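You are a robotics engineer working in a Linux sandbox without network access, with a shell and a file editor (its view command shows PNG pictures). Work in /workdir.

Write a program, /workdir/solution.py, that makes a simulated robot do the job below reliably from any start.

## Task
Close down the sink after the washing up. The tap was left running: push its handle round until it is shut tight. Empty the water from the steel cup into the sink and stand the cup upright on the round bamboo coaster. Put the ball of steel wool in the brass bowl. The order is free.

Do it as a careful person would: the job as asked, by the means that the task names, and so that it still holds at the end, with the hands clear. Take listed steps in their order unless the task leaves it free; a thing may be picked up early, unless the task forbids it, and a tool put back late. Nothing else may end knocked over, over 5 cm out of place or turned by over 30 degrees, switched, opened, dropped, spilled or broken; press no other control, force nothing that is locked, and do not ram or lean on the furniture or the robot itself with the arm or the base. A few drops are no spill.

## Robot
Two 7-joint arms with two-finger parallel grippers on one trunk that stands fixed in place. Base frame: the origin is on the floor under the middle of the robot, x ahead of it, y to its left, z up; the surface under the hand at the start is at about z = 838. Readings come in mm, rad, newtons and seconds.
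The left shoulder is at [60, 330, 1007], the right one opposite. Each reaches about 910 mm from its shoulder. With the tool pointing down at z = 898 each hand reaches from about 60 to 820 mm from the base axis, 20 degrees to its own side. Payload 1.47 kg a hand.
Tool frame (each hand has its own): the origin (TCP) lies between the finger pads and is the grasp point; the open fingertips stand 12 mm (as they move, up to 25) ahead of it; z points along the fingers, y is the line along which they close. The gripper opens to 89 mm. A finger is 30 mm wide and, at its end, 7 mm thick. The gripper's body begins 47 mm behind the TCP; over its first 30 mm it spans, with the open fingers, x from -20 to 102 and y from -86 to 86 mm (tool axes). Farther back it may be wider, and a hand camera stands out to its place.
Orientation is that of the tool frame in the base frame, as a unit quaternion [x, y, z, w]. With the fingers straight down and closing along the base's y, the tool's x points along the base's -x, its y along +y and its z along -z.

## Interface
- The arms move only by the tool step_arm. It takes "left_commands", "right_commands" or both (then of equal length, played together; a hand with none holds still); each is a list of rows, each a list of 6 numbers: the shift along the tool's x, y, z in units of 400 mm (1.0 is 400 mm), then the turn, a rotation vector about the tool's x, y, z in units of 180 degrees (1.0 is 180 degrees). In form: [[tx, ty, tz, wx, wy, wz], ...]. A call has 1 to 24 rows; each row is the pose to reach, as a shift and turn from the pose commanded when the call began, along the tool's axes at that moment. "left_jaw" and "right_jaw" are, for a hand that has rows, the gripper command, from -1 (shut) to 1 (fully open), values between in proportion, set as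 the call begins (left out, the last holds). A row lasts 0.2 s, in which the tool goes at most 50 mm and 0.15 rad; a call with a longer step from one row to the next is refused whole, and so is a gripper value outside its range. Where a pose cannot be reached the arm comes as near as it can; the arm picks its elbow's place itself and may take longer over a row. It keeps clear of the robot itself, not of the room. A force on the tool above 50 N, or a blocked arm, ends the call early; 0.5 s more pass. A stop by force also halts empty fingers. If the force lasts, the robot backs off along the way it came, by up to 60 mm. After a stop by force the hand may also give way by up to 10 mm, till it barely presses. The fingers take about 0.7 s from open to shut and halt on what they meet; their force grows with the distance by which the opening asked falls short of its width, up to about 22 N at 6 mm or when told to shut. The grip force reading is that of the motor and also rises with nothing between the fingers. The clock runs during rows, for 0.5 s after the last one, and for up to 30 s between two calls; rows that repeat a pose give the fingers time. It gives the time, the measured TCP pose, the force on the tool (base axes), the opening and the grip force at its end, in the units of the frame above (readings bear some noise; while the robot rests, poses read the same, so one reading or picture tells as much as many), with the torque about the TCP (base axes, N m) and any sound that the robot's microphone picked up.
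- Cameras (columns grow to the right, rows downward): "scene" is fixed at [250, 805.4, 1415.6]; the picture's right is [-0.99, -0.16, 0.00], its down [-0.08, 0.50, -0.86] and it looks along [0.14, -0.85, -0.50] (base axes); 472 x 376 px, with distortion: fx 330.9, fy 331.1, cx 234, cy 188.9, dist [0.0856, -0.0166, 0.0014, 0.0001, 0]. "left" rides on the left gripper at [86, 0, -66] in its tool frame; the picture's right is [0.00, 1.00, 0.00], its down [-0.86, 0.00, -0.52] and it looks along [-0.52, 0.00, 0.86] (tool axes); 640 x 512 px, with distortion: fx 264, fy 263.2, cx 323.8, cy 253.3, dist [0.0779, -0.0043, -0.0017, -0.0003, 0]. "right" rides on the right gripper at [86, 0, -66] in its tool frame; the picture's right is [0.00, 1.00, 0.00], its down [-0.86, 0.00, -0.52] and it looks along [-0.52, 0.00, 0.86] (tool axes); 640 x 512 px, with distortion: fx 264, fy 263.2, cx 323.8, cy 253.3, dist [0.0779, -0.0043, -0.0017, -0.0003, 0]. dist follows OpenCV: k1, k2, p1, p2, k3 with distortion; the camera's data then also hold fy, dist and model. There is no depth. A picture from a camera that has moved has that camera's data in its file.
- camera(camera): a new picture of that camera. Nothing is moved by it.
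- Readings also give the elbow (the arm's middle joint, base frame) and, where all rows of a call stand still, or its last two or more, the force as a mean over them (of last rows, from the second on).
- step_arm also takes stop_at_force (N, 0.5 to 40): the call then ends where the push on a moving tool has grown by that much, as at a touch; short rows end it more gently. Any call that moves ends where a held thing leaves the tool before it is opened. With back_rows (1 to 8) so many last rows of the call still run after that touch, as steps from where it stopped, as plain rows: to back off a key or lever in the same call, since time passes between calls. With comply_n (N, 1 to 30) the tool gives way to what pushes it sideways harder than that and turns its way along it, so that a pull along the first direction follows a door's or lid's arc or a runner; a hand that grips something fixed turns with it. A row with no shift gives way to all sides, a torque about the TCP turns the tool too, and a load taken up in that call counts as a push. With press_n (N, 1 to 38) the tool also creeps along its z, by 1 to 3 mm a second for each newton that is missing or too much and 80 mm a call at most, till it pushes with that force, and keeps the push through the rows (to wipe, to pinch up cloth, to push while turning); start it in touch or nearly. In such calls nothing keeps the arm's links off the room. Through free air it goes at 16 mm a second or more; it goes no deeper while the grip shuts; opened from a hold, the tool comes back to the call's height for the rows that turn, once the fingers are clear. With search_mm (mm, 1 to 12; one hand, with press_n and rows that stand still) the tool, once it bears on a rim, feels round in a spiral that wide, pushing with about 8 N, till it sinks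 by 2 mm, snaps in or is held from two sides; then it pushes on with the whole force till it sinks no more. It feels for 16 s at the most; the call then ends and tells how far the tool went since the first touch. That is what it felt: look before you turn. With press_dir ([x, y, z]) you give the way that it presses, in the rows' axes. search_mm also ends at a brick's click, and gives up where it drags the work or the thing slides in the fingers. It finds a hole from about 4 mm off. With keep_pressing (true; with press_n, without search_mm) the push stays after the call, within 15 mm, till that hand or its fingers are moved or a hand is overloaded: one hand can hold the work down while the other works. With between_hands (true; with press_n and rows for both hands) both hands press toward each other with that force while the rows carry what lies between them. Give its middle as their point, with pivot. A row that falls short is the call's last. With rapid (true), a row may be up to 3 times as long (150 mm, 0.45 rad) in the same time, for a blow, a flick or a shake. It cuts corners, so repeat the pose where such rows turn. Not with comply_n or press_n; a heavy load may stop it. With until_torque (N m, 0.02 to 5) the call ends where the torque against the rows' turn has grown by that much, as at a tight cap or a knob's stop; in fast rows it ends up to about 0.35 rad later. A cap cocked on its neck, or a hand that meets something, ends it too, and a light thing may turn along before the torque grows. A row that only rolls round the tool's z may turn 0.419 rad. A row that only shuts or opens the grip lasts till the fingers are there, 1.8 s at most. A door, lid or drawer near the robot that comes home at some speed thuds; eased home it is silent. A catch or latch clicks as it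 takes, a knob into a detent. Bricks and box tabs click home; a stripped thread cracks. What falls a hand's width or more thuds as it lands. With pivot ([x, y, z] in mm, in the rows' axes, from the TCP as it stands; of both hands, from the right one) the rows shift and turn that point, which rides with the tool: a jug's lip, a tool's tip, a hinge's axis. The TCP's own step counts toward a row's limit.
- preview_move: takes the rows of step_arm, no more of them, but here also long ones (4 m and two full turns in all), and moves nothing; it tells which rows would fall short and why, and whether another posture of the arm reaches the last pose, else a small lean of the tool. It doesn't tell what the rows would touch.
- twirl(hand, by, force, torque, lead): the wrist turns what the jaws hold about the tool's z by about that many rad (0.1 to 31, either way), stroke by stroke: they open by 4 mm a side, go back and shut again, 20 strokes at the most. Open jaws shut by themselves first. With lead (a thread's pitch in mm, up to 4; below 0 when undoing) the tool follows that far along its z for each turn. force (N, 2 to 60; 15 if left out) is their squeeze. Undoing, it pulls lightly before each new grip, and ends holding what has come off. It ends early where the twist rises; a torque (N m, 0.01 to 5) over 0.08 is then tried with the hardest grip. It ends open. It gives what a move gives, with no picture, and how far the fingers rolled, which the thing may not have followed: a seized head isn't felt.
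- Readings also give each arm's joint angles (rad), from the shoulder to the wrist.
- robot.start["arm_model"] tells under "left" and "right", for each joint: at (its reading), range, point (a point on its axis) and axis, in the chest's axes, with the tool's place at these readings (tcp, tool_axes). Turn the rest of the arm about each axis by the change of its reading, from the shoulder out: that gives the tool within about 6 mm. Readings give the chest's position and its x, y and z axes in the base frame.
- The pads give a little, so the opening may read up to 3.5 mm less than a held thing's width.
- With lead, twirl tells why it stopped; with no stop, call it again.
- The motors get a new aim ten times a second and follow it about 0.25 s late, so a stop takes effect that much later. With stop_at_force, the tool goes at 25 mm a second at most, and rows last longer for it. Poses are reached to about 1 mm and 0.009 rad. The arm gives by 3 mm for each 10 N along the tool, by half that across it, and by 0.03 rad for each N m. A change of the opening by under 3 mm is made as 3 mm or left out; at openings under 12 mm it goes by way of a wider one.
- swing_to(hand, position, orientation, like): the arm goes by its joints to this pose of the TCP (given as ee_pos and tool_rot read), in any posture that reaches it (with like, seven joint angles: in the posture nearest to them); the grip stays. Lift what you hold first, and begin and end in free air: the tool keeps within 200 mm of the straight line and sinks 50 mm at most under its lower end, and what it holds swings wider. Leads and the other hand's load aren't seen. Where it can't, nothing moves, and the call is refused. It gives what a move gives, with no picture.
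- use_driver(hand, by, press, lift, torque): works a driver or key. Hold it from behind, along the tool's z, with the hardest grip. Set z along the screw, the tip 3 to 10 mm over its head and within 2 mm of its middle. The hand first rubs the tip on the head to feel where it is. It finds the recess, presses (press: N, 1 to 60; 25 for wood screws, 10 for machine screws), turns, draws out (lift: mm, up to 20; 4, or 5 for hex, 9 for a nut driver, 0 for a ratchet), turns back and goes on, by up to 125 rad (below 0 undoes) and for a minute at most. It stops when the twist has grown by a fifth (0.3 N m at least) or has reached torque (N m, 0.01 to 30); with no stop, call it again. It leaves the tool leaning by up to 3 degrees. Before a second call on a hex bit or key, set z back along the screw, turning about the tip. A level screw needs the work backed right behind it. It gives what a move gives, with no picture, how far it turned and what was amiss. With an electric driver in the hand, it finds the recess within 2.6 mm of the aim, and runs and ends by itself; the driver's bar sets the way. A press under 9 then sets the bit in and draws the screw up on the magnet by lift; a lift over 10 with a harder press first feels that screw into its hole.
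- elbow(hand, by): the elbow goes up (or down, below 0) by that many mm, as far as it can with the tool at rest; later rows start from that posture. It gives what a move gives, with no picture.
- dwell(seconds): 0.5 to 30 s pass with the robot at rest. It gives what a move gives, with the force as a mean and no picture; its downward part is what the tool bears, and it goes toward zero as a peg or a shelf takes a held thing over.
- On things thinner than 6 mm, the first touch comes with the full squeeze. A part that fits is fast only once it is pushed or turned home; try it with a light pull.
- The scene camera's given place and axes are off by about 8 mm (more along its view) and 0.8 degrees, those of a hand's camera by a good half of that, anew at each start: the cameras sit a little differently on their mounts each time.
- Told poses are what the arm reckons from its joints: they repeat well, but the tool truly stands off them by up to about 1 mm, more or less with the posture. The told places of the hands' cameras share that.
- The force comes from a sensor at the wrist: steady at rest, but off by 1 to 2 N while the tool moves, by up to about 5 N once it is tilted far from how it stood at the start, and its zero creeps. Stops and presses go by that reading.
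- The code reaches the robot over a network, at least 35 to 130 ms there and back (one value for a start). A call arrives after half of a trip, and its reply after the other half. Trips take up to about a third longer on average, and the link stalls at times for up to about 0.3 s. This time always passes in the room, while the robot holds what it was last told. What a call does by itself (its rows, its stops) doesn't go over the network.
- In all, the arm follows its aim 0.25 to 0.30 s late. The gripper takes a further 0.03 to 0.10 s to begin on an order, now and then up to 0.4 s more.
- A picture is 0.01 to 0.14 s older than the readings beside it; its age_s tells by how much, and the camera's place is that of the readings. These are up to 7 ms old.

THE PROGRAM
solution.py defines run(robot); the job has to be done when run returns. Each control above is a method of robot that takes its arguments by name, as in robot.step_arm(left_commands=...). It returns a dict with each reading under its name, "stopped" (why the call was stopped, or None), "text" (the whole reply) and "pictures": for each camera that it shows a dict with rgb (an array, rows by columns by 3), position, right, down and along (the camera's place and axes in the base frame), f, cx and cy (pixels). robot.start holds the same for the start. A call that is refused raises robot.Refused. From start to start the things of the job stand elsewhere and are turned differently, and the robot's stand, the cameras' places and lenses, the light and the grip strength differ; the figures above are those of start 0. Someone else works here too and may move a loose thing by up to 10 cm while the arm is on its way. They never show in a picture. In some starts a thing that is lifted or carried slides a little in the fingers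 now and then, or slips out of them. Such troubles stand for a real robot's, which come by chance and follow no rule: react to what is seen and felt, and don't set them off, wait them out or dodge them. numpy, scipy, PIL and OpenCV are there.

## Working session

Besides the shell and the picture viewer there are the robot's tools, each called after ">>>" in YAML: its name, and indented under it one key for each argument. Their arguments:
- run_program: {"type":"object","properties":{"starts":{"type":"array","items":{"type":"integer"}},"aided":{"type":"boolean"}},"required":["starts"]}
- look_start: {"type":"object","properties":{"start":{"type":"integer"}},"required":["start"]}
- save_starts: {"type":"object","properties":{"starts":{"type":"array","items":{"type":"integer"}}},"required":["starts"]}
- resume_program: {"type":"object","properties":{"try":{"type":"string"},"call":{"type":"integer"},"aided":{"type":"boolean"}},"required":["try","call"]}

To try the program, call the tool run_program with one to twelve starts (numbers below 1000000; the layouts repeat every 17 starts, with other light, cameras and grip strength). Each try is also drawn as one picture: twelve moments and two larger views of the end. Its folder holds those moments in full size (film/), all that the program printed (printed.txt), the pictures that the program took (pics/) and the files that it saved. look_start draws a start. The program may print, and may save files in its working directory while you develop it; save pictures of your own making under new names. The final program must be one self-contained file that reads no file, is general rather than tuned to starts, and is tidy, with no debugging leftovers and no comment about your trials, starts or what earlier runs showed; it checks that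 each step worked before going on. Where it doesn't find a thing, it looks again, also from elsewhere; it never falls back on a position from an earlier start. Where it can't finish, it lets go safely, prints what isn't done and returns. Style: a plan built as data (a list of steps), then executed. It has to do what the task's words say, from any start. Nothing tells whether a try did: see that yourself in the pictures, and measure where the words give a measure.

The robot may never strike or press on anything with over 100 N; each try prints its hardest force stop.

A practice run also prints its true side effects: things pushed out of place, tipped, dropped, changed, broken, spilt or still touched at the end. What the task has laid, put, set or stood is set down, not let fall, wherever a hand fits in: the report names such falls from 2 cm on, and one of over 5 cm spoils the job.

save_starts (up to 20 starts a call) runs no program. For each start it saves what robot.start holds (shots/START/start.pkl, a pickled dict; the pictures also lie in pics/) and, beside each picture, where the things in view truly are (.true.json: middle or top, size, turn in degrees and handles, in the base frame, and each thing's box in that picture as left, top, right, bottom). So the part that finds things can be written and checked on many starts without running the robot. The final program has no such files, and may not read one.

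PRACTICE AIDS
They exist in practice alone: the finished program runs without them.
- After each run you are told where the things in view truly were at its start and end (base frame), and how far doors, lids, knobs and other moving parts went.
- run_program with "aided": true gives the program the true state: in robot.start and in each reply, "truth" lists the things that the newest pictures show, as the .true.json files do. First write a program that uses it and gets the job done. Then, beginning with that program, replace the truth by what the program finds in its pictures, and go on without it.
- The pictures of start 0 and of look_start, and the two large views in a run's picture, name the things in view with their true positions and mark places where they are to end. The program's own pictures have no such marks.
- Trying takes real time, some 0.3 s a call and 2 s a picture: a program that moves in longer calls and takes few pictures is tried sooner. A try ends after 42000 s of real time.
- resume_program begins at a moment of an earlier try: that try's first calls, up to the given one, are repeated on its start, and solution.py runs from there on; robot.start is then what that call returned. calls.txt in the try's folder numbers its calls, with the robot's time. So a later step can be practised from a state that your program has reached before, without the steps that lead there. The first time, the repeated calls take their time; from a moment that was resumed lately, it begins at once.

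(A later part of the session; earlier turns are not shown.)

View /workdir/pics/m_left_0.png

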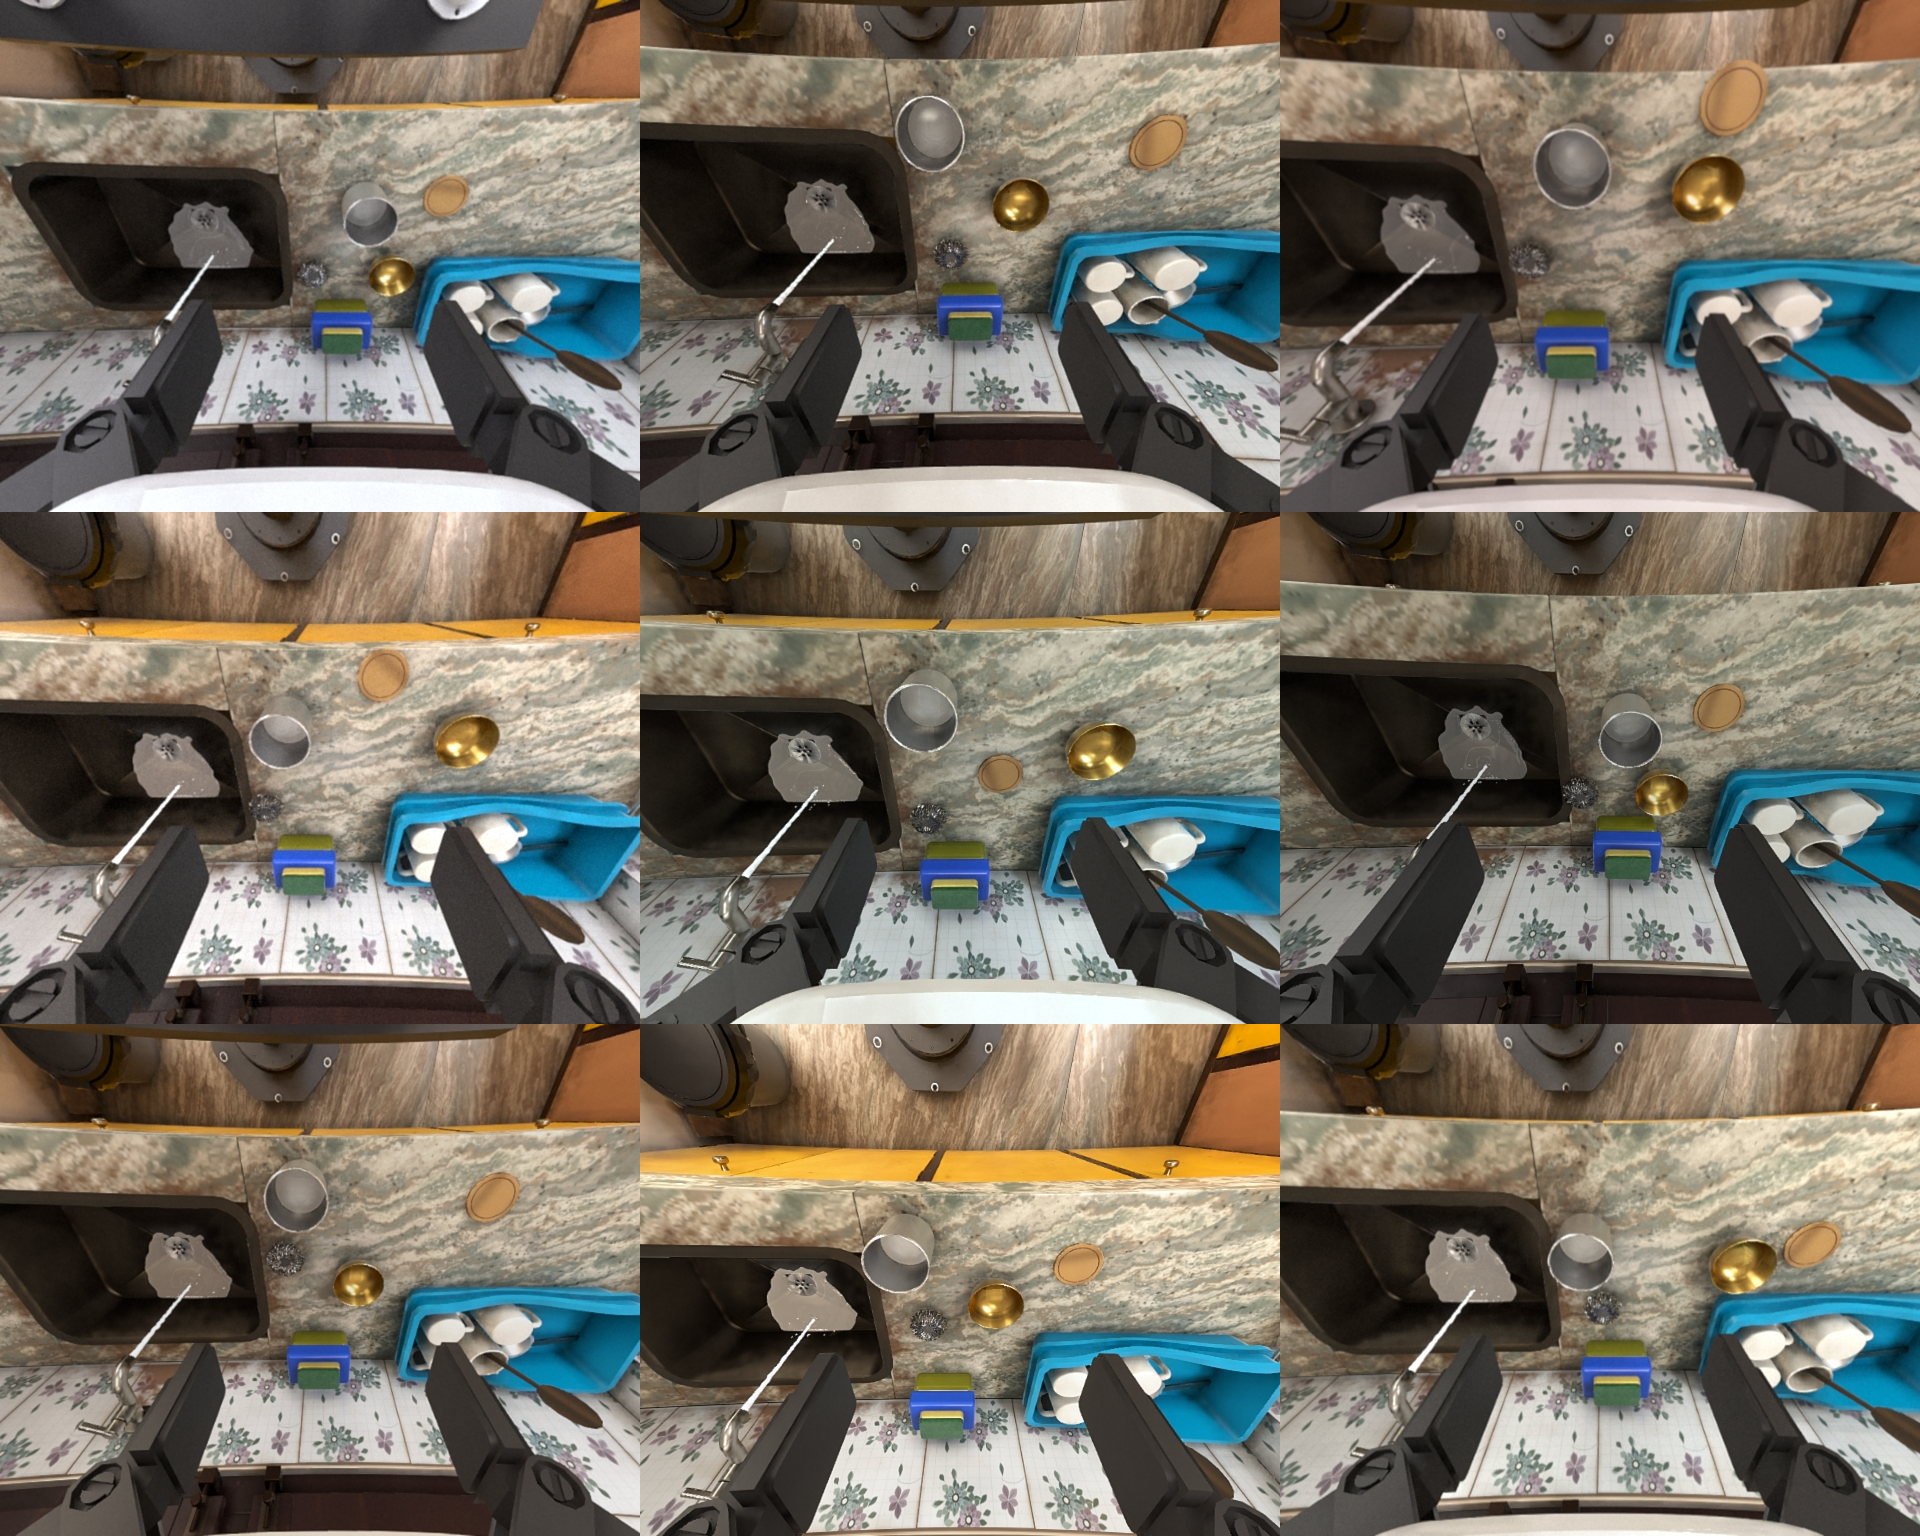

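View /workdir/pics/m_scene_0.png

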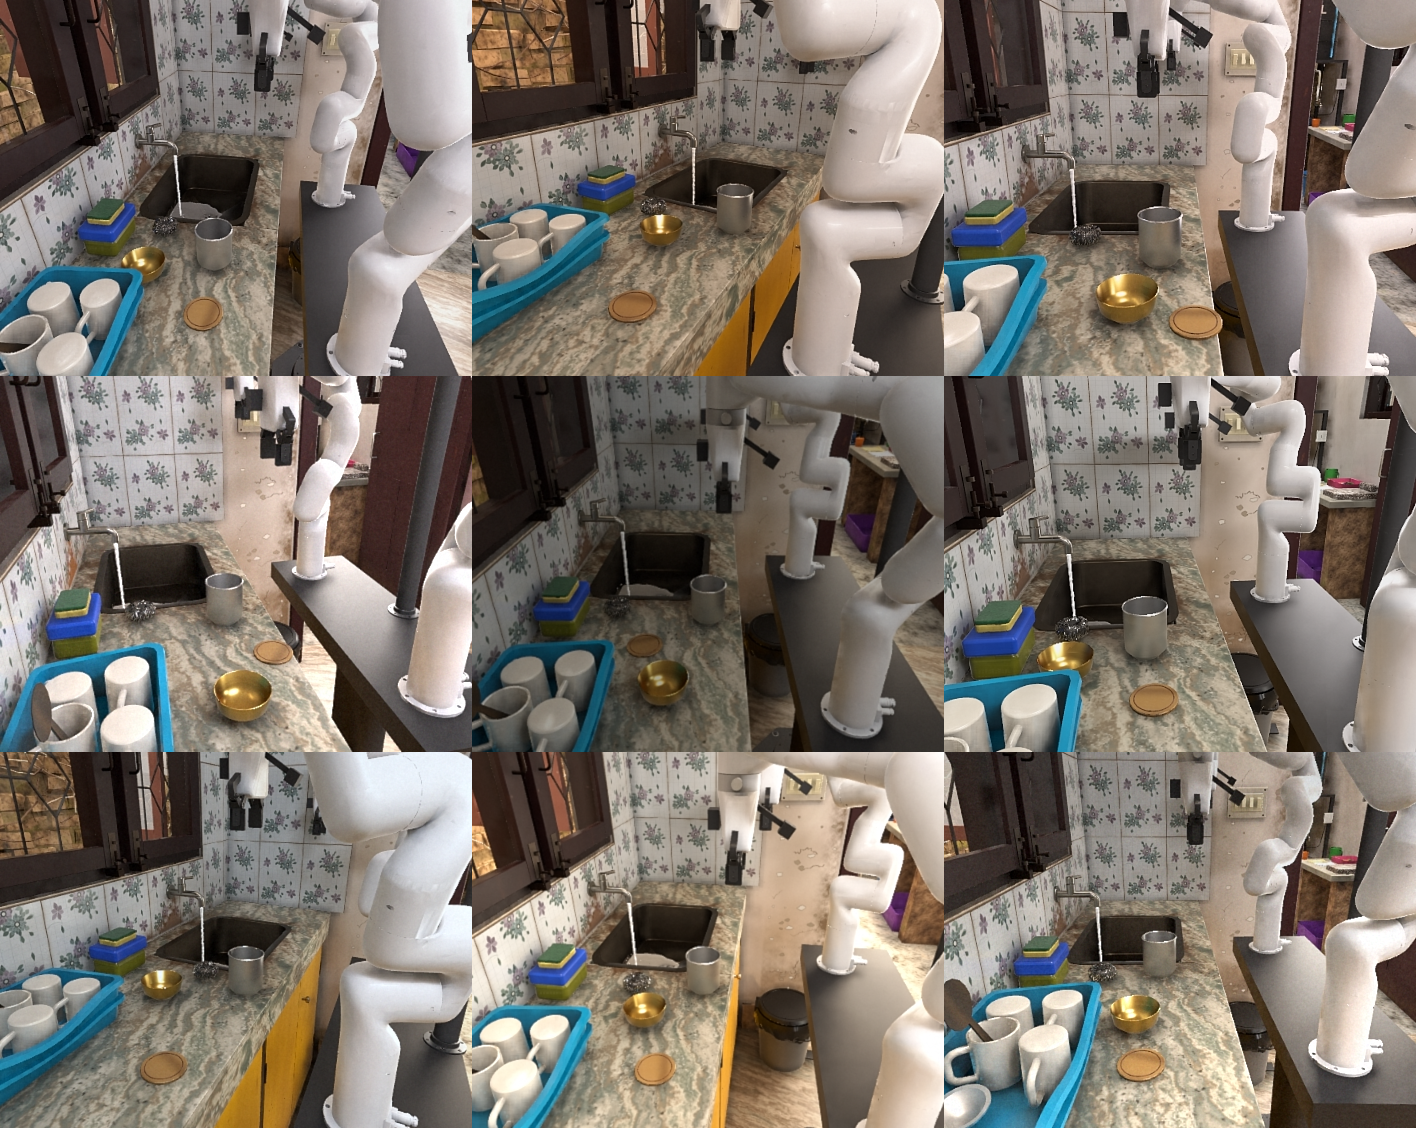

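View /workdir/pics/m_left_1.png

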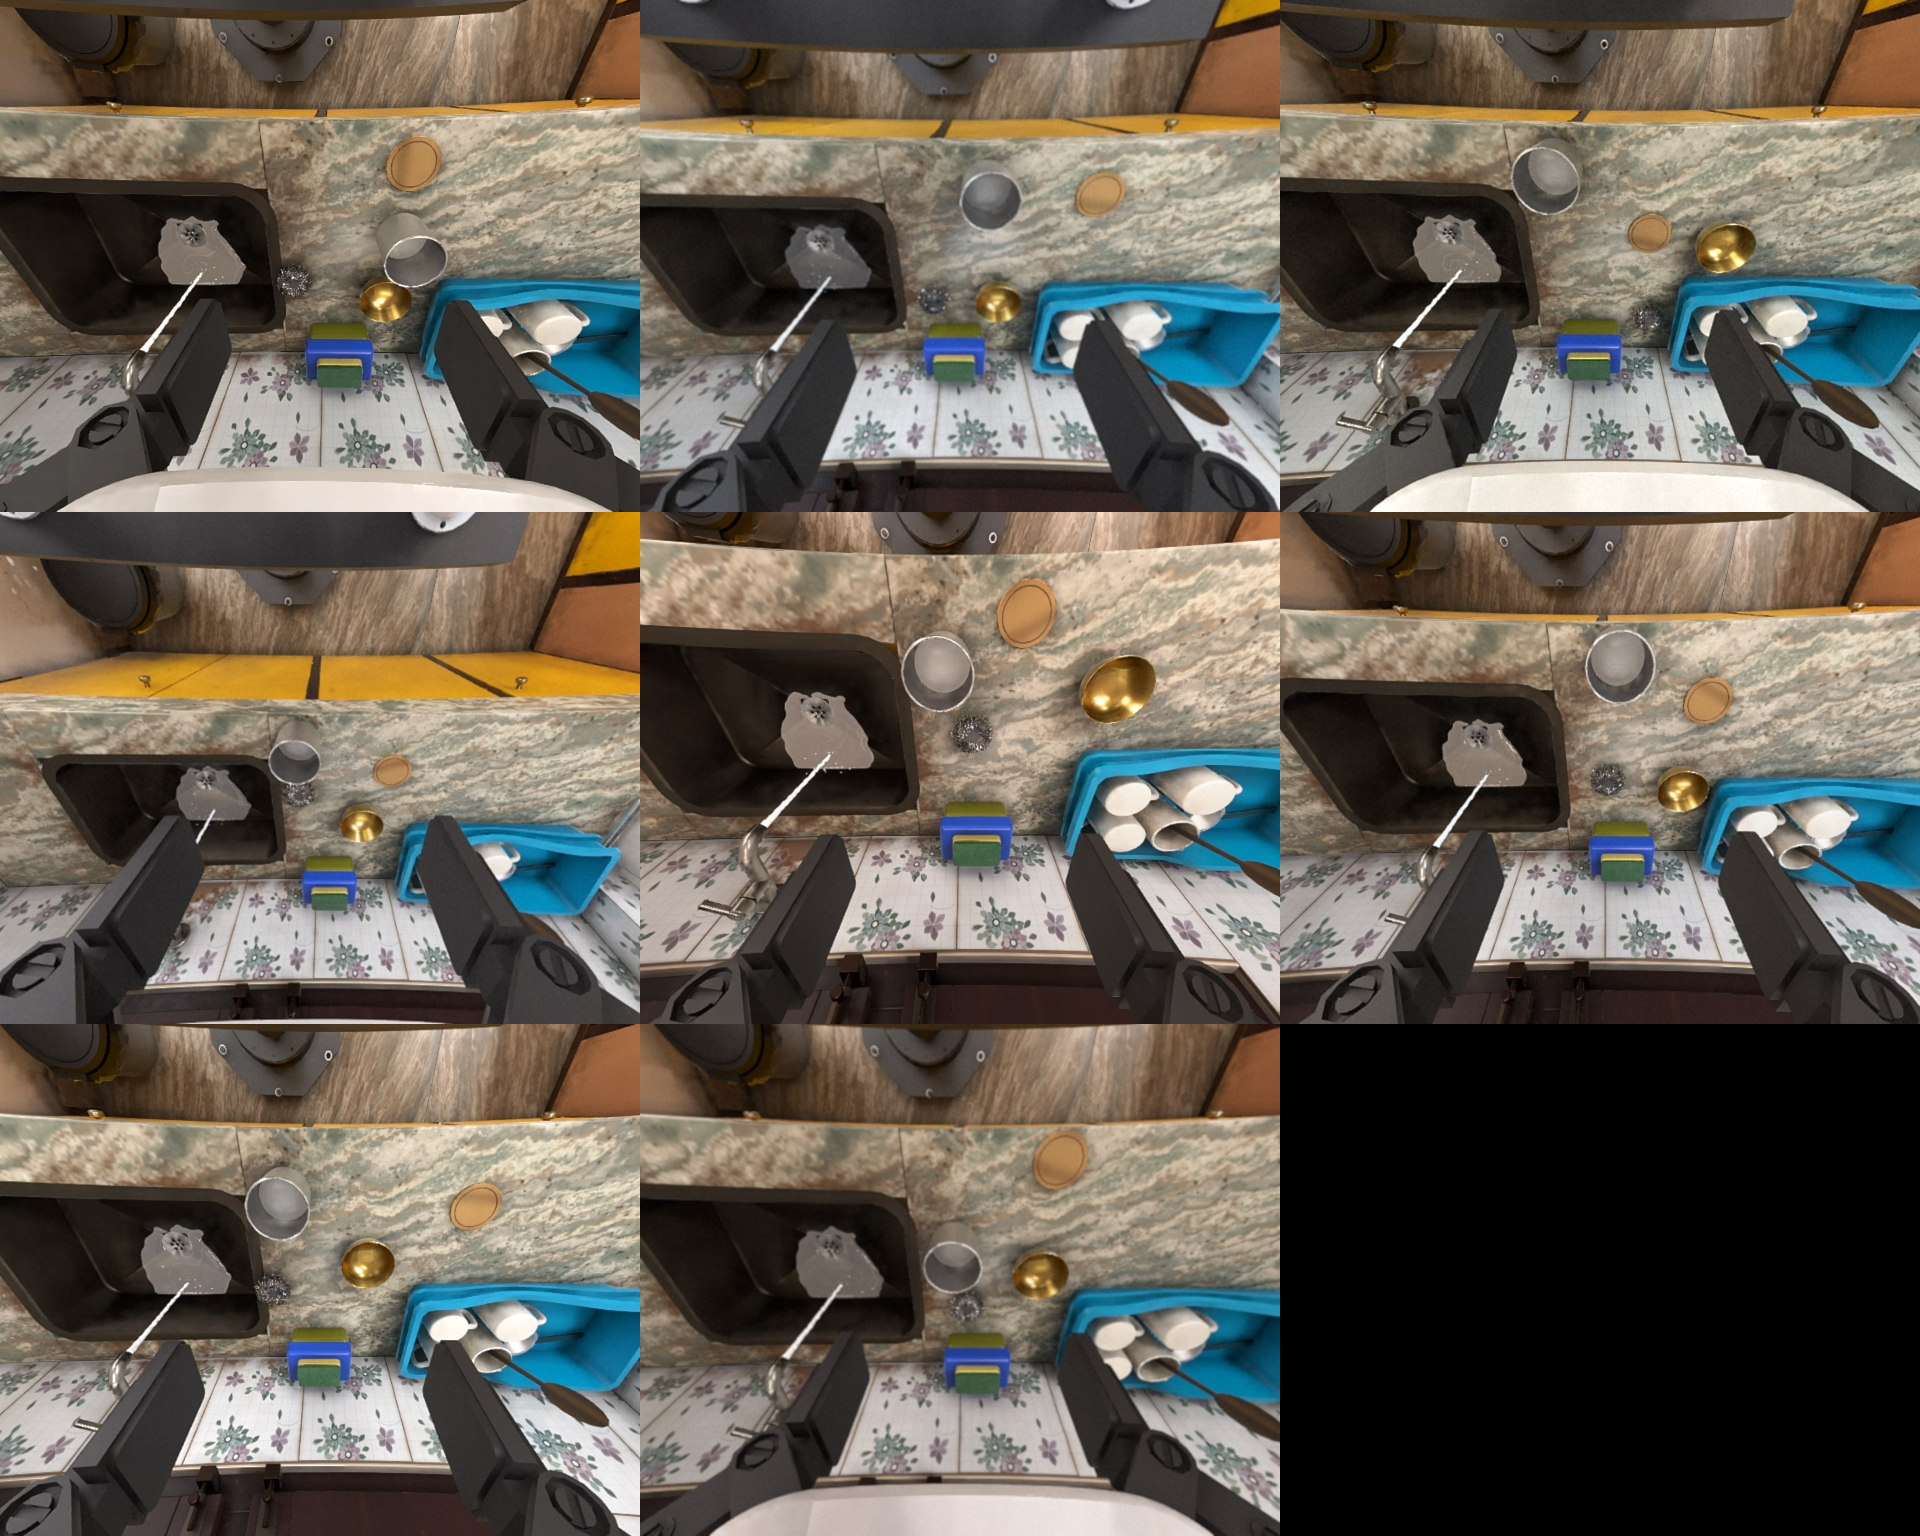

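```bash
cd /workdir; cat > common.py <<'E'
import pickle, json, numpy as np
from scipy.spatial.transform import Rotation as Rot
def load(i):
    s=pickle.load(open(f'/workdir/shots/{i}/start.pkl','rb'))
    T={}
    for c in ['scene','left','right']:
        for t in json.load(open(f'/workdir/shots/{i}/pics/000_{c}.true.json'))['things']: T[t['name']]=t
    return s,T
E
python3 -c "
from common import *
np.set_printoptions(precision=3,suppress=True)
for i in range(17):
    s,T=load(i)
    for h in ['left','right']:
        p=s['pictures'][h]; R=Rot.from_quat(s[h+'_tool_rot']).as_matrix()
        print(i,h,R.T@(p['position']-np.array(s[h+'_ee_pos'])),R.T@p['along'],R.T@p['right'],p['f'],p['cx'],p['cy'],p['dist'])
"
```

```text
0 left [ 86.799   0.374 -65.7  ] [-0.517 -0.001  0.856] [-0.001  1.     0.001] 264.0 323.8 253.3 [ 0.078 -0.004 -0.002 -0.     0.   ]
0 right [ 84.7   -0.14 -67.6 ] [-0.517 -0.     0.856] [0. 1. 0.] 264.0 323.8 253.3 [ 0.078 -0.004 -0.002 -0.     0.   ]
1 left [ 86.8    -0.174 -66.   ] [-0.516 -0.001  0.856] [-0.001  1.     0.   ] 264.0 323.8 253.3 [ 0.078 -0.004 -0.002 -0.     0.   ]
1 right [ 85.299   0.737 -66.901] [-0.516 -0.001  0.856] [-0.003  1.    -0.   ] 264.0 323.8 253.3 [ 0.078 -0.004 -0.002 -0.     0.   ]
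2 left [ 86.7   0.  -65.9] [-0.516 -0.001  0.857] [-0.001  1.     0.001] 264.0 323.8 253.3 [ 0.078 -0.004 -0.002 -0.     0.   ]
2 right [ 85.5   1.1 -67.5] [-0.516 -0.001  0.857] [-0.001  1.     0.   ] 264.0 323.8 253.3 [ 0.078 -0.004 -0.002 -0.     0.   ]
3 left [ 86.699   0.505 -65.799] [-0.517  0.001  0.856] [ 0.001  1.    -0.001] 264.0 323.8 253.3 [ 0.078 -0.004 -0.002 -0.     0.   ]
3 right [ 85.1  -0.1 -67. ] [-0.516  0.002  0.856] [ 0.001  1.    -0.001] 264.0 323.8 253.3 [ 0.078 -0.004 -0.002 -0.     0.   ]
4 left [ 86.4   0.6 -66.1] [-0.516 -0.001  0.856] [-0.     1.     0.001] 264.0 323.8 253.3 [ 0.078 -0.004 -0.002 -0.     0.   ]
4 right [ 85.8  -0.8 -67.2] [-0.517 -0.001  0.856] [-0.001  1.     0.001] 264.0 323.8 253.3 [ 0.078 -0.004 -0.002 -0.     0.   ]
5 left [ 86.3   0.8 -65.8] [-0.518  0.     0.856] [-0.002  1.    -0.001] 264.0 323.8 253.3 [ 0.078 -0.004 -0.002 -0.     0.   ]
5 right [ 85.9  -1.  -67.1] [-0.518  0.     0.855] [-0.002  1.    -0.002] 264.0 323.8 253.3 [ 0.078 -0.004 -0.002 -0.     0.   ]
6 left [ 86.031  -0.369 -65.529] [-0.518 -0.001  0.855] [-0.  1.  0.] 264.0 323.8 253.3 [ 0.078 -0.004 -0.002 -0.     0.   ]
6 right [ 86.1  -0.4 -64.7] [-0.518 -0.     0.856] [-0.001  1.    -0.   ] 264.0 323.8 253.3 [ 0.078 -0.004 -0.002 -0.     0.   ]
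7 left [ 86.7   0.4 -65.7] [-0.517 -0.001  0.856] [-0.001  1.     0.001] 264.0 323.8 253.3 [ 0.078 -0.004 -0.002 -0.     0.   ]
7 right [ 85.3  -0.1 -67.4] [-0.516 -0.002  0.856] [-0.     1.     0.002] 264.0 323.8 253.3 [ 0.078 -0.004 -0.002 -0.     0.   ]
8 left [ 85.868  -0.032 -65.872] [-0.517  0.001  0.856] [-0.001  1.    -0.002] 264.0 323.8 253.3 [ 0.078 -0.004 -0.002 -0.     0.   ]
8 right [ 87.199  -0.674 -67.   ] [-0.518  0.     0.856] [-0.001  1.    -0.001] 264.0 323.8 253.3 [ 0.078 -0.004 -0.002 -0.     0.   ]
9 left [ 86.801   0.326 -65.6  ] [-0.517 -0.001  0.856] [0.    1.    0.001] 264.0 323.8 253.3 [ 0.078 -0.004 -0.002 -0.     0.   ]
9 right [ 85.5  -0.6 -67. ] [-0.517 -0.002  0.856] [-0.001  1.     0.002] 264.0 323.8 253.3 [ 0.078 -0.004 -0.002 -0.     0.   ]
10 left [ 86.2    -0.304 -66.   ] [-0.516  0.     0.857] [0.001 1.    0.   ] 264.0 323.8 253.3 [ 0.078 -0.004 -0.002 -0.     0.   ]
10 right [ 87.599  -0.575 -67.2  ] [-0.516  0.001  0.857] [0.001 1.    0.   ] 264.0 323.8 253.3 [ 0.078 -0.004 -0.002 -0.     0.   ]
11 left [ 85.7  -0.2 -64.9] [-0.517  0.001  0.856] [-0.001  1.    -0.001] 264.0 323.8 253.3 [ 0.078 -0.004 -0.002 -0.     0.   ]
11 right [ 87.4    -0.066 -67.2  ] [-0.517  0.001  0.856] [ 0.001  1.    -0.   ] 264.0 323.8 253.3 [ 0.078 -0.004 -0.002 -0.     0.   ]
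12 left [ 86.932  -0.1   -65.826] [-0.518  0.     0.856] [-0.  1. -0.] 264.0 323.8 253.3 [ 0.078 -0.004 -0.002 -0.     0.   ]
12 right [ 85.533   1.    -67.043] [-0.517 -0.     0.856] [-0.001  1.    -0.   ] 264.0 323.8 253.3 [ 0.078 -0.004 -0.002 -0.     0.   ]
13 left [ 86.569   0.2   -65.773] [-0.517 -0.002  0.856] [0.    1.    0.002] 264.0 323.8 253.3 [ 0.078 -0.004 -0.002 -0.     0.   ]
13 right [ 84.835   0.3   -67.33 ] [-0.519 -0.001  0.855] [-0.001  1.     0.   ] 264.0 323.8 253.3 [ 0.078 -0.004 -0.002 -0.     0.   ]
14 left [ 85.899  -0.34  -66.001] [-0.518  0.     0.855] [0.001 1.    0.001] 264.0 323.8 253.3 [ 0.078 -0.004 -0.002 -0.     0.   ]
14 right [ 87.399  -0.475 -67.   ] [-0.519  0.001  0.855] [0.002 1.    0.   ] 264.0 323.8 253.3 [ 0.078 -0.004 -0.002 -0.     0.   ]
15 left [ 86.6   0.  -65.6] [-0.517 -0.     0.856] [-0.001  1.    -0.   ] 264.0 323.8 253.3 [ 0.078 -0.004 -0.002 -0.     0.   ]
15 right [ 86.3   1.2 -67. ] [-0.517 -0.001  0.856] [-0.001  1.    -0.   ] 264.0 323.8 253.3 [ 0.078 -0.004 -0.002 -0.     0.   ]
16 left [ 87.1   0.3 -65.9] [-0.517 -0.001  0.856] [-0.003  1.    -0.   ] 264.0 323.8 253.3 [ 0.078 -0.004 -0.002 -0.     0.   ]
16 right [ 85.7   0.7 -67.5] [-0.518 -0.001  0.856] [-0.003  1.    -0.001] 264.0 323.8 253.3 [ 0.078 -0.004 -0.002 -0.     0.   ]
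```

```bash
cd /workdir; mkdir -p dev; cat > dev/base0.py <<'E'
import numpy as np, cv2, pickle
from scipy.spatial.transform import Rotation as Rot
np.set_printoptions(precision=2, suppress=True, linewidth=160)
def unit(v):
    v=np.asarray(v,float); return v/np.linalg.norm(v)
def rv(v): return Rot.from_rotvec(v).as_matrix()
DOWN=np.diag([-1.,1,-1])
def ori(yaw=0,pitch=0,roll=0):
    # pitch>0: fingers lean ahead (+x); yaw about the vertical; roll about the tool's z
    return rv([0,0,np.radians(yaw)])@rv([0,-np.radians(pitch),0])@DOWN@rv([0,0,np.radians(roll)])
class Hand:
    def __init__(s,robot,side,state):
        s.r,s.side,s.st=robot,side,state
    def get(s,k): return np.array(s.st['last'][s.side+'_'+k],float)
    @property
    def p(s): return s.get('ee_pos')
    @property
    def R(s): return Rot.from_quat(s.get('tool_rot')).as_matrix()
    def rows(s,poses,**kw):
        p,R=s.p,s.R
        rows=[list(R.T@(q-p)/400)+list(Rot.from_matrix(R.T@Q).as_rotvec()/np.pi) for q,Q in poses]
        if 'jaw' in kw: kw[s.side+'_jaw']=float(np.clip(kw.pop('jaw')/89*2-1,-1,1))
        r=s.r.step_arm(**{s.side+'_commands':[[float(x) for x in w] for w in rows]},**kw)
        s.st['last']=r
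        if r['stopped']: print('STOP',r['stopped'])
        return r
    def go(s,q=None,Q=None,step=40,turn=0.12,**kw):
        p,R=s.p,s.R
        q=p if q is None else np.array(q,float); Q=R if Q is None else Q
        w=Rot.from_matrix(R.T@Q).as_rotvec()
        n=int(max(1,np.ceil(np.linalg.norm(q-p)/step),np.ceil(np.linalg.norm(w)/turn)))
        P=[(p+(q-p)*k/n,R@rv(w*k/n)) for k in range(1,n+1)]
        for i in range(0,n,20):
            r=s.rows(P[i:i+20],**kw)
            if r['stopped']: break
        return r
    def jaw(s,w,n=5): return s.rows([(s.p,s.R)]*n,jaw=w)
    def show(s,tag=''):
        print(tag,'t',s.st['last']['t'],'p',s.p,'z',s.R[:,2],'F',s.get('contact_force'),'T',s.get('wrist_torque'),'w',s.get('grip_width'),s.get('gripper_force'),'q',s.get('joint angles'))
    def pic(s):
        r=s.r.camera(camera=s.side); return r
def setup(robot):
    st={'last':robot.start}
    T={t['name']:t for t in (robot.start.get('truth') or [])}
    return Hand(robot,'left',st),Hand(robot,'right',st),T
E
cat > dev/e1.py <<'E'
def run(robot):
    print(type(robot.start.get('truth')))
    L,Rr,T=setup(robot)
    piv=np.array(T['kitchen tap']['pivot']); cup=np.array(T['steel cup']['centre']); sc=np.array(T['steel scourer']['centre'])
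    r=Rr.go([piv[0]-300,piv[1]-100,1200],ori(0,0)); print(r['text']); print(r.keys(), r['pictures'].keys())
    r=Rr.pic(); print(r['text']); print(r.keys())
    Rr.go([piv[0]-200,piv[1],1150],ori(0,20)); Rr.show(); Rr.pic()
    Rr.go([piv[0]-130,piv[1],1110],ori(0,30)); Rr.show(); Rr.pic()
    Rr.go([piv[0]-130,piv[1]-40,1080],ori(10,45)); Rr.show(); Rr.pic()
    robot.camera(camera='scene')
    Rr.go([piv[0]-300,piv[1]-100,1200],ori(0,0))
    L.go([cup[0]+40,cup[1],1150],ori(0,-31)); L.show(); L.pic()
    L.go([cup[0],cup[1],1020],ori(0,0)); L.show(); L.pic()
    L.go([sc[0],sc[1],1020],ori(0,0)); L.show(); L.pic()
    L.go([sc[0],sc[1],940],ori(0,0)); L.show(); L.pic()
    robot.camera(camera='scene')
E
cat dev/base0.py dev/e1.py > solution.py
```

```text
(no output)
```

>>> run_program:
  starts: [0]
  aided: true

```text
start 0: the program ran to its end; ended at 20 s after 19 calls; force stops 0; side effects: none; picture: runs/002_start0/film.png
truly, at the start (base frame, mm): kitchen tap middle [695.0, -212.0, 1033.0], turned to 55.0 degrees (shut 0.0, open 90.0); steel cup middle [398.0, 192.0, 891.0], turned -139.0 degrees; steel sink middle [510.0, -205.0, 755.0], turned -90.0 degrees; bamboo coaster middle [389.0, 350.0, 841.0], turned -94.0 degrees; steel scourer middle [562.0, 90.0, 855.0], turned 81.0 degrees; bell metal bowl middle [551.0, 258.0, 861.0], turned -132.0 degrees; kitchen light switch middle [91.0, -694.0, 1262.0], turned to 22.0 degrees (shut 0.0, open 22.0); kitchen left window bolt middle [721.0, 82.0, 1128.0], slid to 32.0 (shut 0.0, open 32.0)
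truly, at the end (base frame, mm): kitchen tap middle [695.0, -212.0, 1033.0], turned to 55.0 degrees (shut 0.0, open 90.0); steel cup middle [398.0, 192.0, 891.0], turned -139.0 degrees; steel sink middle [510.0, -205.0, 755.0], turned -90.0 degrees; bamboo coaster middle [389.0, 350.0, 841.0], turned -94.0 degrees; steel scourer middle [562.0, 90.0, 855.0], turned 81.0 degrees; bell metal bowl middle [551.0, 258.0, 861.0], turned -132.0 degrees; sponge middle [688.0, 155.0, 938.0]; dish soap dispenser middle [688.0, 155.0, 882.0], turned -90.0 degrees; kitchen left window bolt middle [721.0, 82.0, 1128.0], slid to 32.0 (shut 0.0, open 32.0); kitchen right window bolt middle [721.0, -21.0, 1128.0], slid to 32.0 (shut 0.0, open 32.0); white mug middle [577.0, 420.0, 887.0], turned 80.0 degrees; white mug middle [674.0, 408.0, 887.0], turned -50.0 degrees; white mug middle [666.0, 513.0, 887.0], turned 40.0 degrees; white mug middle [570.0, 541.0, 887.0], turned 90.0 degrees
truly, parts that move: kitchen tap turns from 0 (shut) to 90 (open) degrees: 55 at the start, 55 to 55 on the way, 55 at the end; kitchen light switch turns from 0 (shut) to 22 (open) degrees: 22 at the start, 22 to 22 on the way, 22 at the end; kitchen left window bolt slides from 0 (shut) to 32 (open) mm: 32 at the start, 32 to 32 on the way, 32 at the end; kitchen right window bolt slides from 0 (shut) to 32 (open) mm: 32 at the start, 32 to 32 on the way, 32 at the end
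<class 'list'>
t: 3.1
left_ee_pos: [299.1, 113.5, 1274.9]
left_tool_rot: [-0.001, 1.0, 0.0, 0.0]
left_contact_force: [-0.1, 0.2, 0.2]
left_wrist_torque: [-0.03, -0.01, 0.0]
left_grip_width: 88.7
left_gripper_force: 0.1
left_joint angles: [0.73, -0.272, 0.005, 1.396, 0.0, 2.019, -2.407]
left_elbow: [39.0, 348.9, 1303.2]
right_ee_pos: [399.9, -306.0, 1200.4]
right_tool_rot: [0.0, 1.0, 0.001, -0.001]
right_contact_force: [0.2, 0.0, -0.1]
right_wrist_torque: [0.03, 0.03, 0.0]
right_grip_width: 88.7
right_gripper_force: 0.1
right_joint angles: [-0.557, -0.41, 0.429, 1.714, 0.173, 1.803, 3.023]
right_elbow: [9.1, -273.0, 1295.1]
right joints allow a turn about the tool's z of: [1.047, -6.283]
chest position: [-0.3, 0.2, 1007.1]
chest axes: [[1.0, 0.0, 0.0], [0.0, 1.0, 0.0], [0.0, 0.0, 1.0]]
dict_keys(['stopped', 'text', 't', 'left_ee_pos', 'left_tool_rot', 'left_contact_force', 'left_wrist_torque', 'left_grip_width', 'left_gripper_force', 'left_joint angles', 'left_elbow', 'right_ee_pos', 'right_tool_rot', 'right_contact_force', 'right_wrist_torque', 'right_grip_width', 'right_gripper_force', 'right_joint angles', 'right_elbow', "right joints allow a turn about the tool's z of", 'chest position', 'chest axes', 'truth', 'pictures']) dict_keys([])
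taken
dict_keys(['stopped', 'text', 'taken', 'truth', 'pictures'])
 t 4.7 p [ 499.6 -204.4 1150.6] z [ 0.34 -0.   -0.94] F [ 0.3 -0.2  0.3] T [0.05 0.04 0.02] w 88.7 0.0 q [-0.86 -0.57  0.85  1.93  0.45  1.27  3.06]
 t 6.0 p [ 570.4 -205.5 1109.7] z [ 0.5   0.   -0.86] F [ 0.1  0.2 -0.3] T [-0.01 -0.02  0.  ] w 88.7 0.1 q [-1.12 -0.65  1.1   2.02  0.69  0.96  2.92]
 t 8.1 p [ 571.1 -243.9 1081. ] z [ 0.7   0.12 -0.71] F [ 0.3 -0.5 -0.1] T [0.06 0.02 0.05] w 88.7 0.1 q [-0.85 -0.57  0.93  2.33  0.99  0.52  2.42]
 t 13.1 p [ 437.8  191.6 1150.5] z [-0.51 -0.   -0.86] F [-0.1  0.3 -0.1] T [-0.02  0.02  0.03] w 88.7 0.0 q [ 0.48  0.28 -0.29  1.16  0.21  2.24 -2.88]
 t 15.7 p [ 398.9  192.5 1019.3] z [-0.01  0.   -1.  ] F [0.1 0.1 0.1] T [-0.01  0.01  0.  ] w 88.7 0.0 q [ 0.57 -0.38 -0.16  2.26 -0.06  1.26 -2.7 ]
 t 18.2 p [ 560.6   89.6 1021.8] z [ 0.  0. -1.] F [-0.1  0.1 -0.1] T [-0.01 -0.02  0.  ] w 88.7 0.0 q [ 0.58  0.27 -0.15  1.54  0.04  1.33 -2.72]
 t 19.6 p [562.7  90.3 939.9] z [-0.  0. -1.] F [0.  0.1 0.6] T [-0.02  0.    0.  ] w 88.7 0.1 q [ 0.56  0.31 -0.13  1.72  0.04  1.11 -2.72]
```

```bash
cd /workdir; ls runs/002_start0 runs/002_start0/*; cat runs/002_start0/calls.txt | cut -c1-200; cat > dev/mont.py <<'E'
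import sys
from PIL import Image
out=sys.argv[1]; cols=int(sys.argv[2]); sc=float(sys.argv[3]); fs=sys.argv[4:]
ims=[Image.open(f).convert('RGB') for f in fs]
w=int(max(i.width for i in ims)*sc); h=int(max(i.height for i in ims)*sc)
M=Image.new('RGB',(w*cols,h*((len(ims)+cols-1)//cols)))
for k,i in enumerate(ims): M.paste(i.resize((int(i.width*sc),int(i.height*sc)),Image.LANCZOS),((k%cols)*w,(k//cols)*h))
M.save(out)
E
python3 dev/mont.py pics/a.png 3 1 $(ls runs/002_start0/pics/*.png | grep -v 000_ | head -9)
```

```text
runs/002_start0/calls.txt
runs/002_start0/film.png
runs/002_start0/printed.txt
runs/002_start0/solution.py

runs/002_start0:
calls.txt
film
film.png
pics
printed.txt
solution.py

runs/002_start0/film:
00_0s.png
01_0s.png
02_6s.png
03_6s.png
04_8s.png
05_8s.png
06_16s.png
07_16s.png
08_20s.png
09_20s.png
10_20s.png
11_20s.png

runs/002_start0/pics:
000_left.json
000_left.png
000_right.json
000_right.png
000_scene.json
000_scene.png
002_right.json
002_right.png
004_right.json
004_right.png
007_right.json
007_right.png
009_right.json
009_right.png
010_scene.json
010_scene.png
013_left.json
013_left.png
016_left.json
016_left.png
018_left.json
018_left.png
020_left.json
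020_left.png
021_scene.json
021_scene.png
1 3.1 s step_arm
2 3.1 s camera
3 4.7 s step_arm
4 4.7 s camera
5 6.0 s step_arm
6 6.0 s camera
7 8.1 s step_arm
8 8.2 s camera
9 8.3 s camera
10 10.5 s step_arm
11 13.1 s step_arm
12 13.2 s camera
13 15.7 s step_arm
14 15.7 s camera
15 18.2 s step_arm
16 18.3 s camera
17 19.6 s step_arm
18 19.6 s camera
19 19.7 s camera
```

View /workdir/pics/a.png

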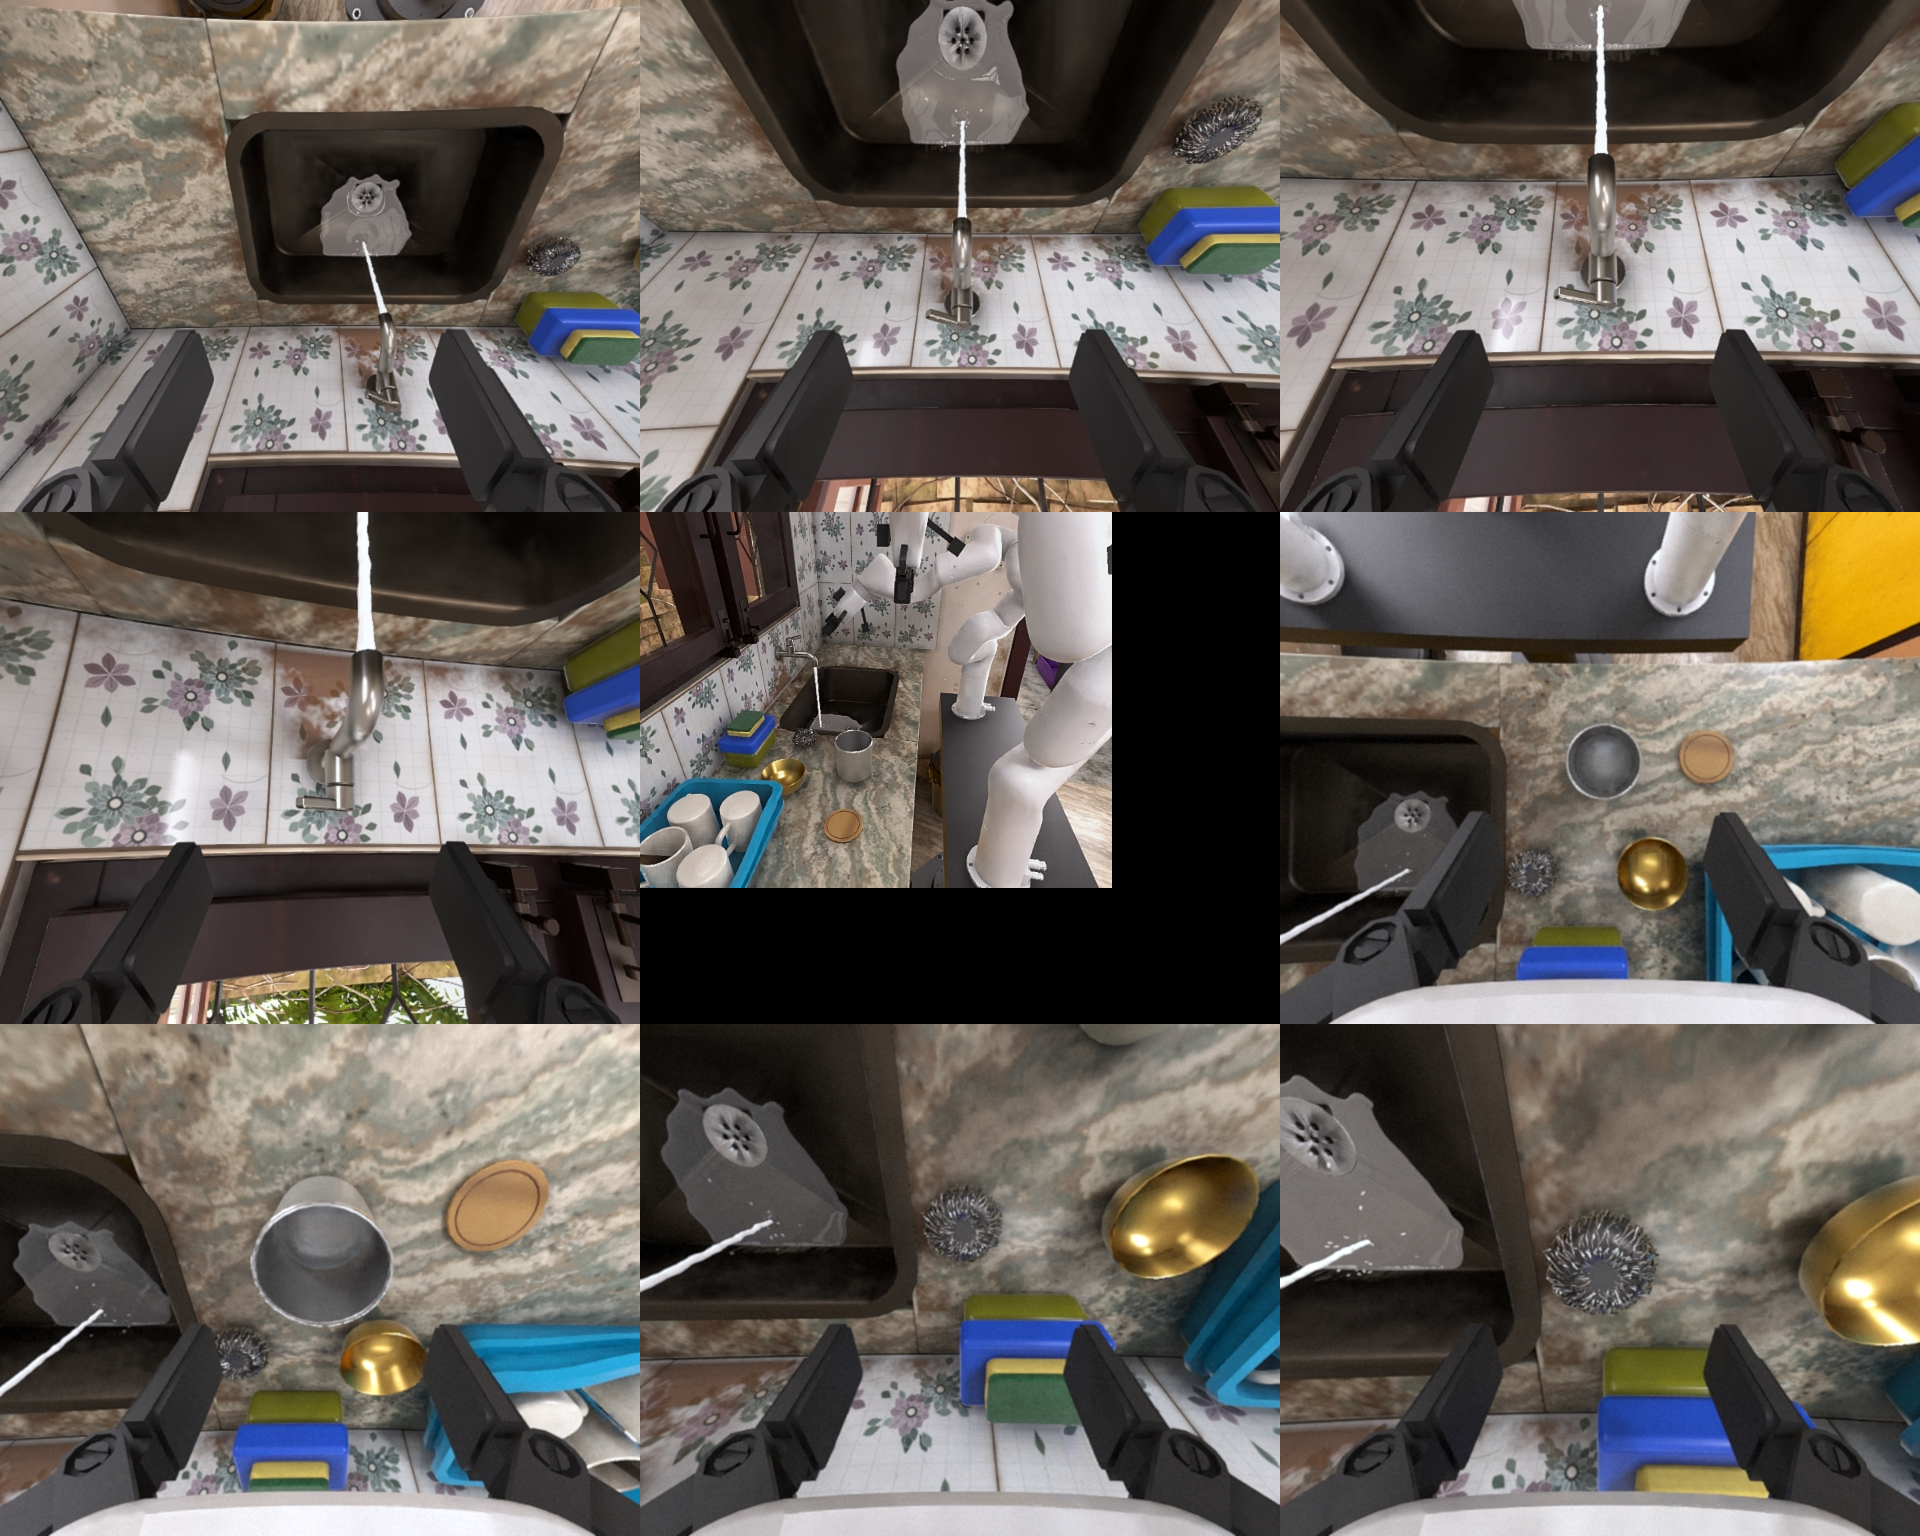

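```bash
cd /workdir; cat > dev/vis0.py <<'E'
import numpy as np, cv2, json
def loadpic(path):
    d=json.load(open(path.replace('.png','.json'))); d={k:(np.array(v) if isinstance(v,list) else v) for k,v in d.items()}
    d['rgb']=cv2.imread(path)[:,:,::-1].copy(); return d
def proj(p,X):
    X=np.asarray(X,float); d=X-p['position']; z=d@p['along']; x=d@p['right']/z; y=d@p['down']/z
    k1,k2,p1,p2,k3=p['dist']; r2=x*x+y*y; g=1+r2*(k1+r2*(k2+r2*k3))
    return np.stack([p['f']*(x*g+2*p1*x*y+p2*(r2+2*x*x))+p['cx'],p['fy']*(y*g+p1*(r2+2*y*y)+2*p2*x*y)+p['cy']],-1)
def rect(p,o,u,v,w,h,res):
    a,b=np.meshgrid((np.arange(w)-w/2)*res,(np.arange(h)-h/2)*res)
    uv=proj(p,np.array(o)+a[...,None]*np.array(u)+b[...,None]*np.array(v)).astype(np.float32)
    return cv2.remap(p['rgb'],uv[...,0],uv[...,1],cv2.INTER_CUBIC)
def grid(im,res,step=10):
    im=im.copy(); h,w=im.shape[:2]
    for k in range(-40,41):
        x=int(w/2+k*step/res); y=int(h/2+k*step/res); c=(255,0,0) if k%5==0 else (0,255,255)
        for yy in range(-40,41):
            cv2.circle(im,(x,int(h/2+yy*step/res)),1 if (k%5 or yy%5) else 2,(255,0,0) if (k%5==0 and yy%5==0) else (0,255,255),-1)
    return im
E
python3 -c "
import sys; sys.path.insert(0,'dev')
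from vis0 import *
D='runs/002_start0/pics/'
a=[]
for f in ['007_right','009_right']:
    p=loadpic(D+f+'.png')
    a.append(grid(rect(p,[700,-205,1025],[0,-1,0],[0,0,-1],600,600,0.3),0.3))
p=loadpic(D+'010_scene.png'); a.append(grid(rect(p,[700,-205,1025],[-1,0,0],[0,0,-1],600,600,0.4),0.4))
b=[]
p=loadpic(D+'016_left.png'); b.append(grid(rect(p,[398,192,943],[0,-1,0],[-1,0,0],600,600,0.25),0.25))
b.append(grid(rect(p,[389,350,844],[0,-1,0],[-1,0,0],600,600,0.25),0.25))
p=loadpic(D+'020_left.png'); b.append(grid(rect(p,[562,90,855],[0,-1,0],[-1,0,0],600,600,0.25),0.25))
cv2.imwrite('pics/a.png',np.vstack([np.hstack(a),np.hstack(b)])[:,:,::-1])
"
```

```text
(no output)
```

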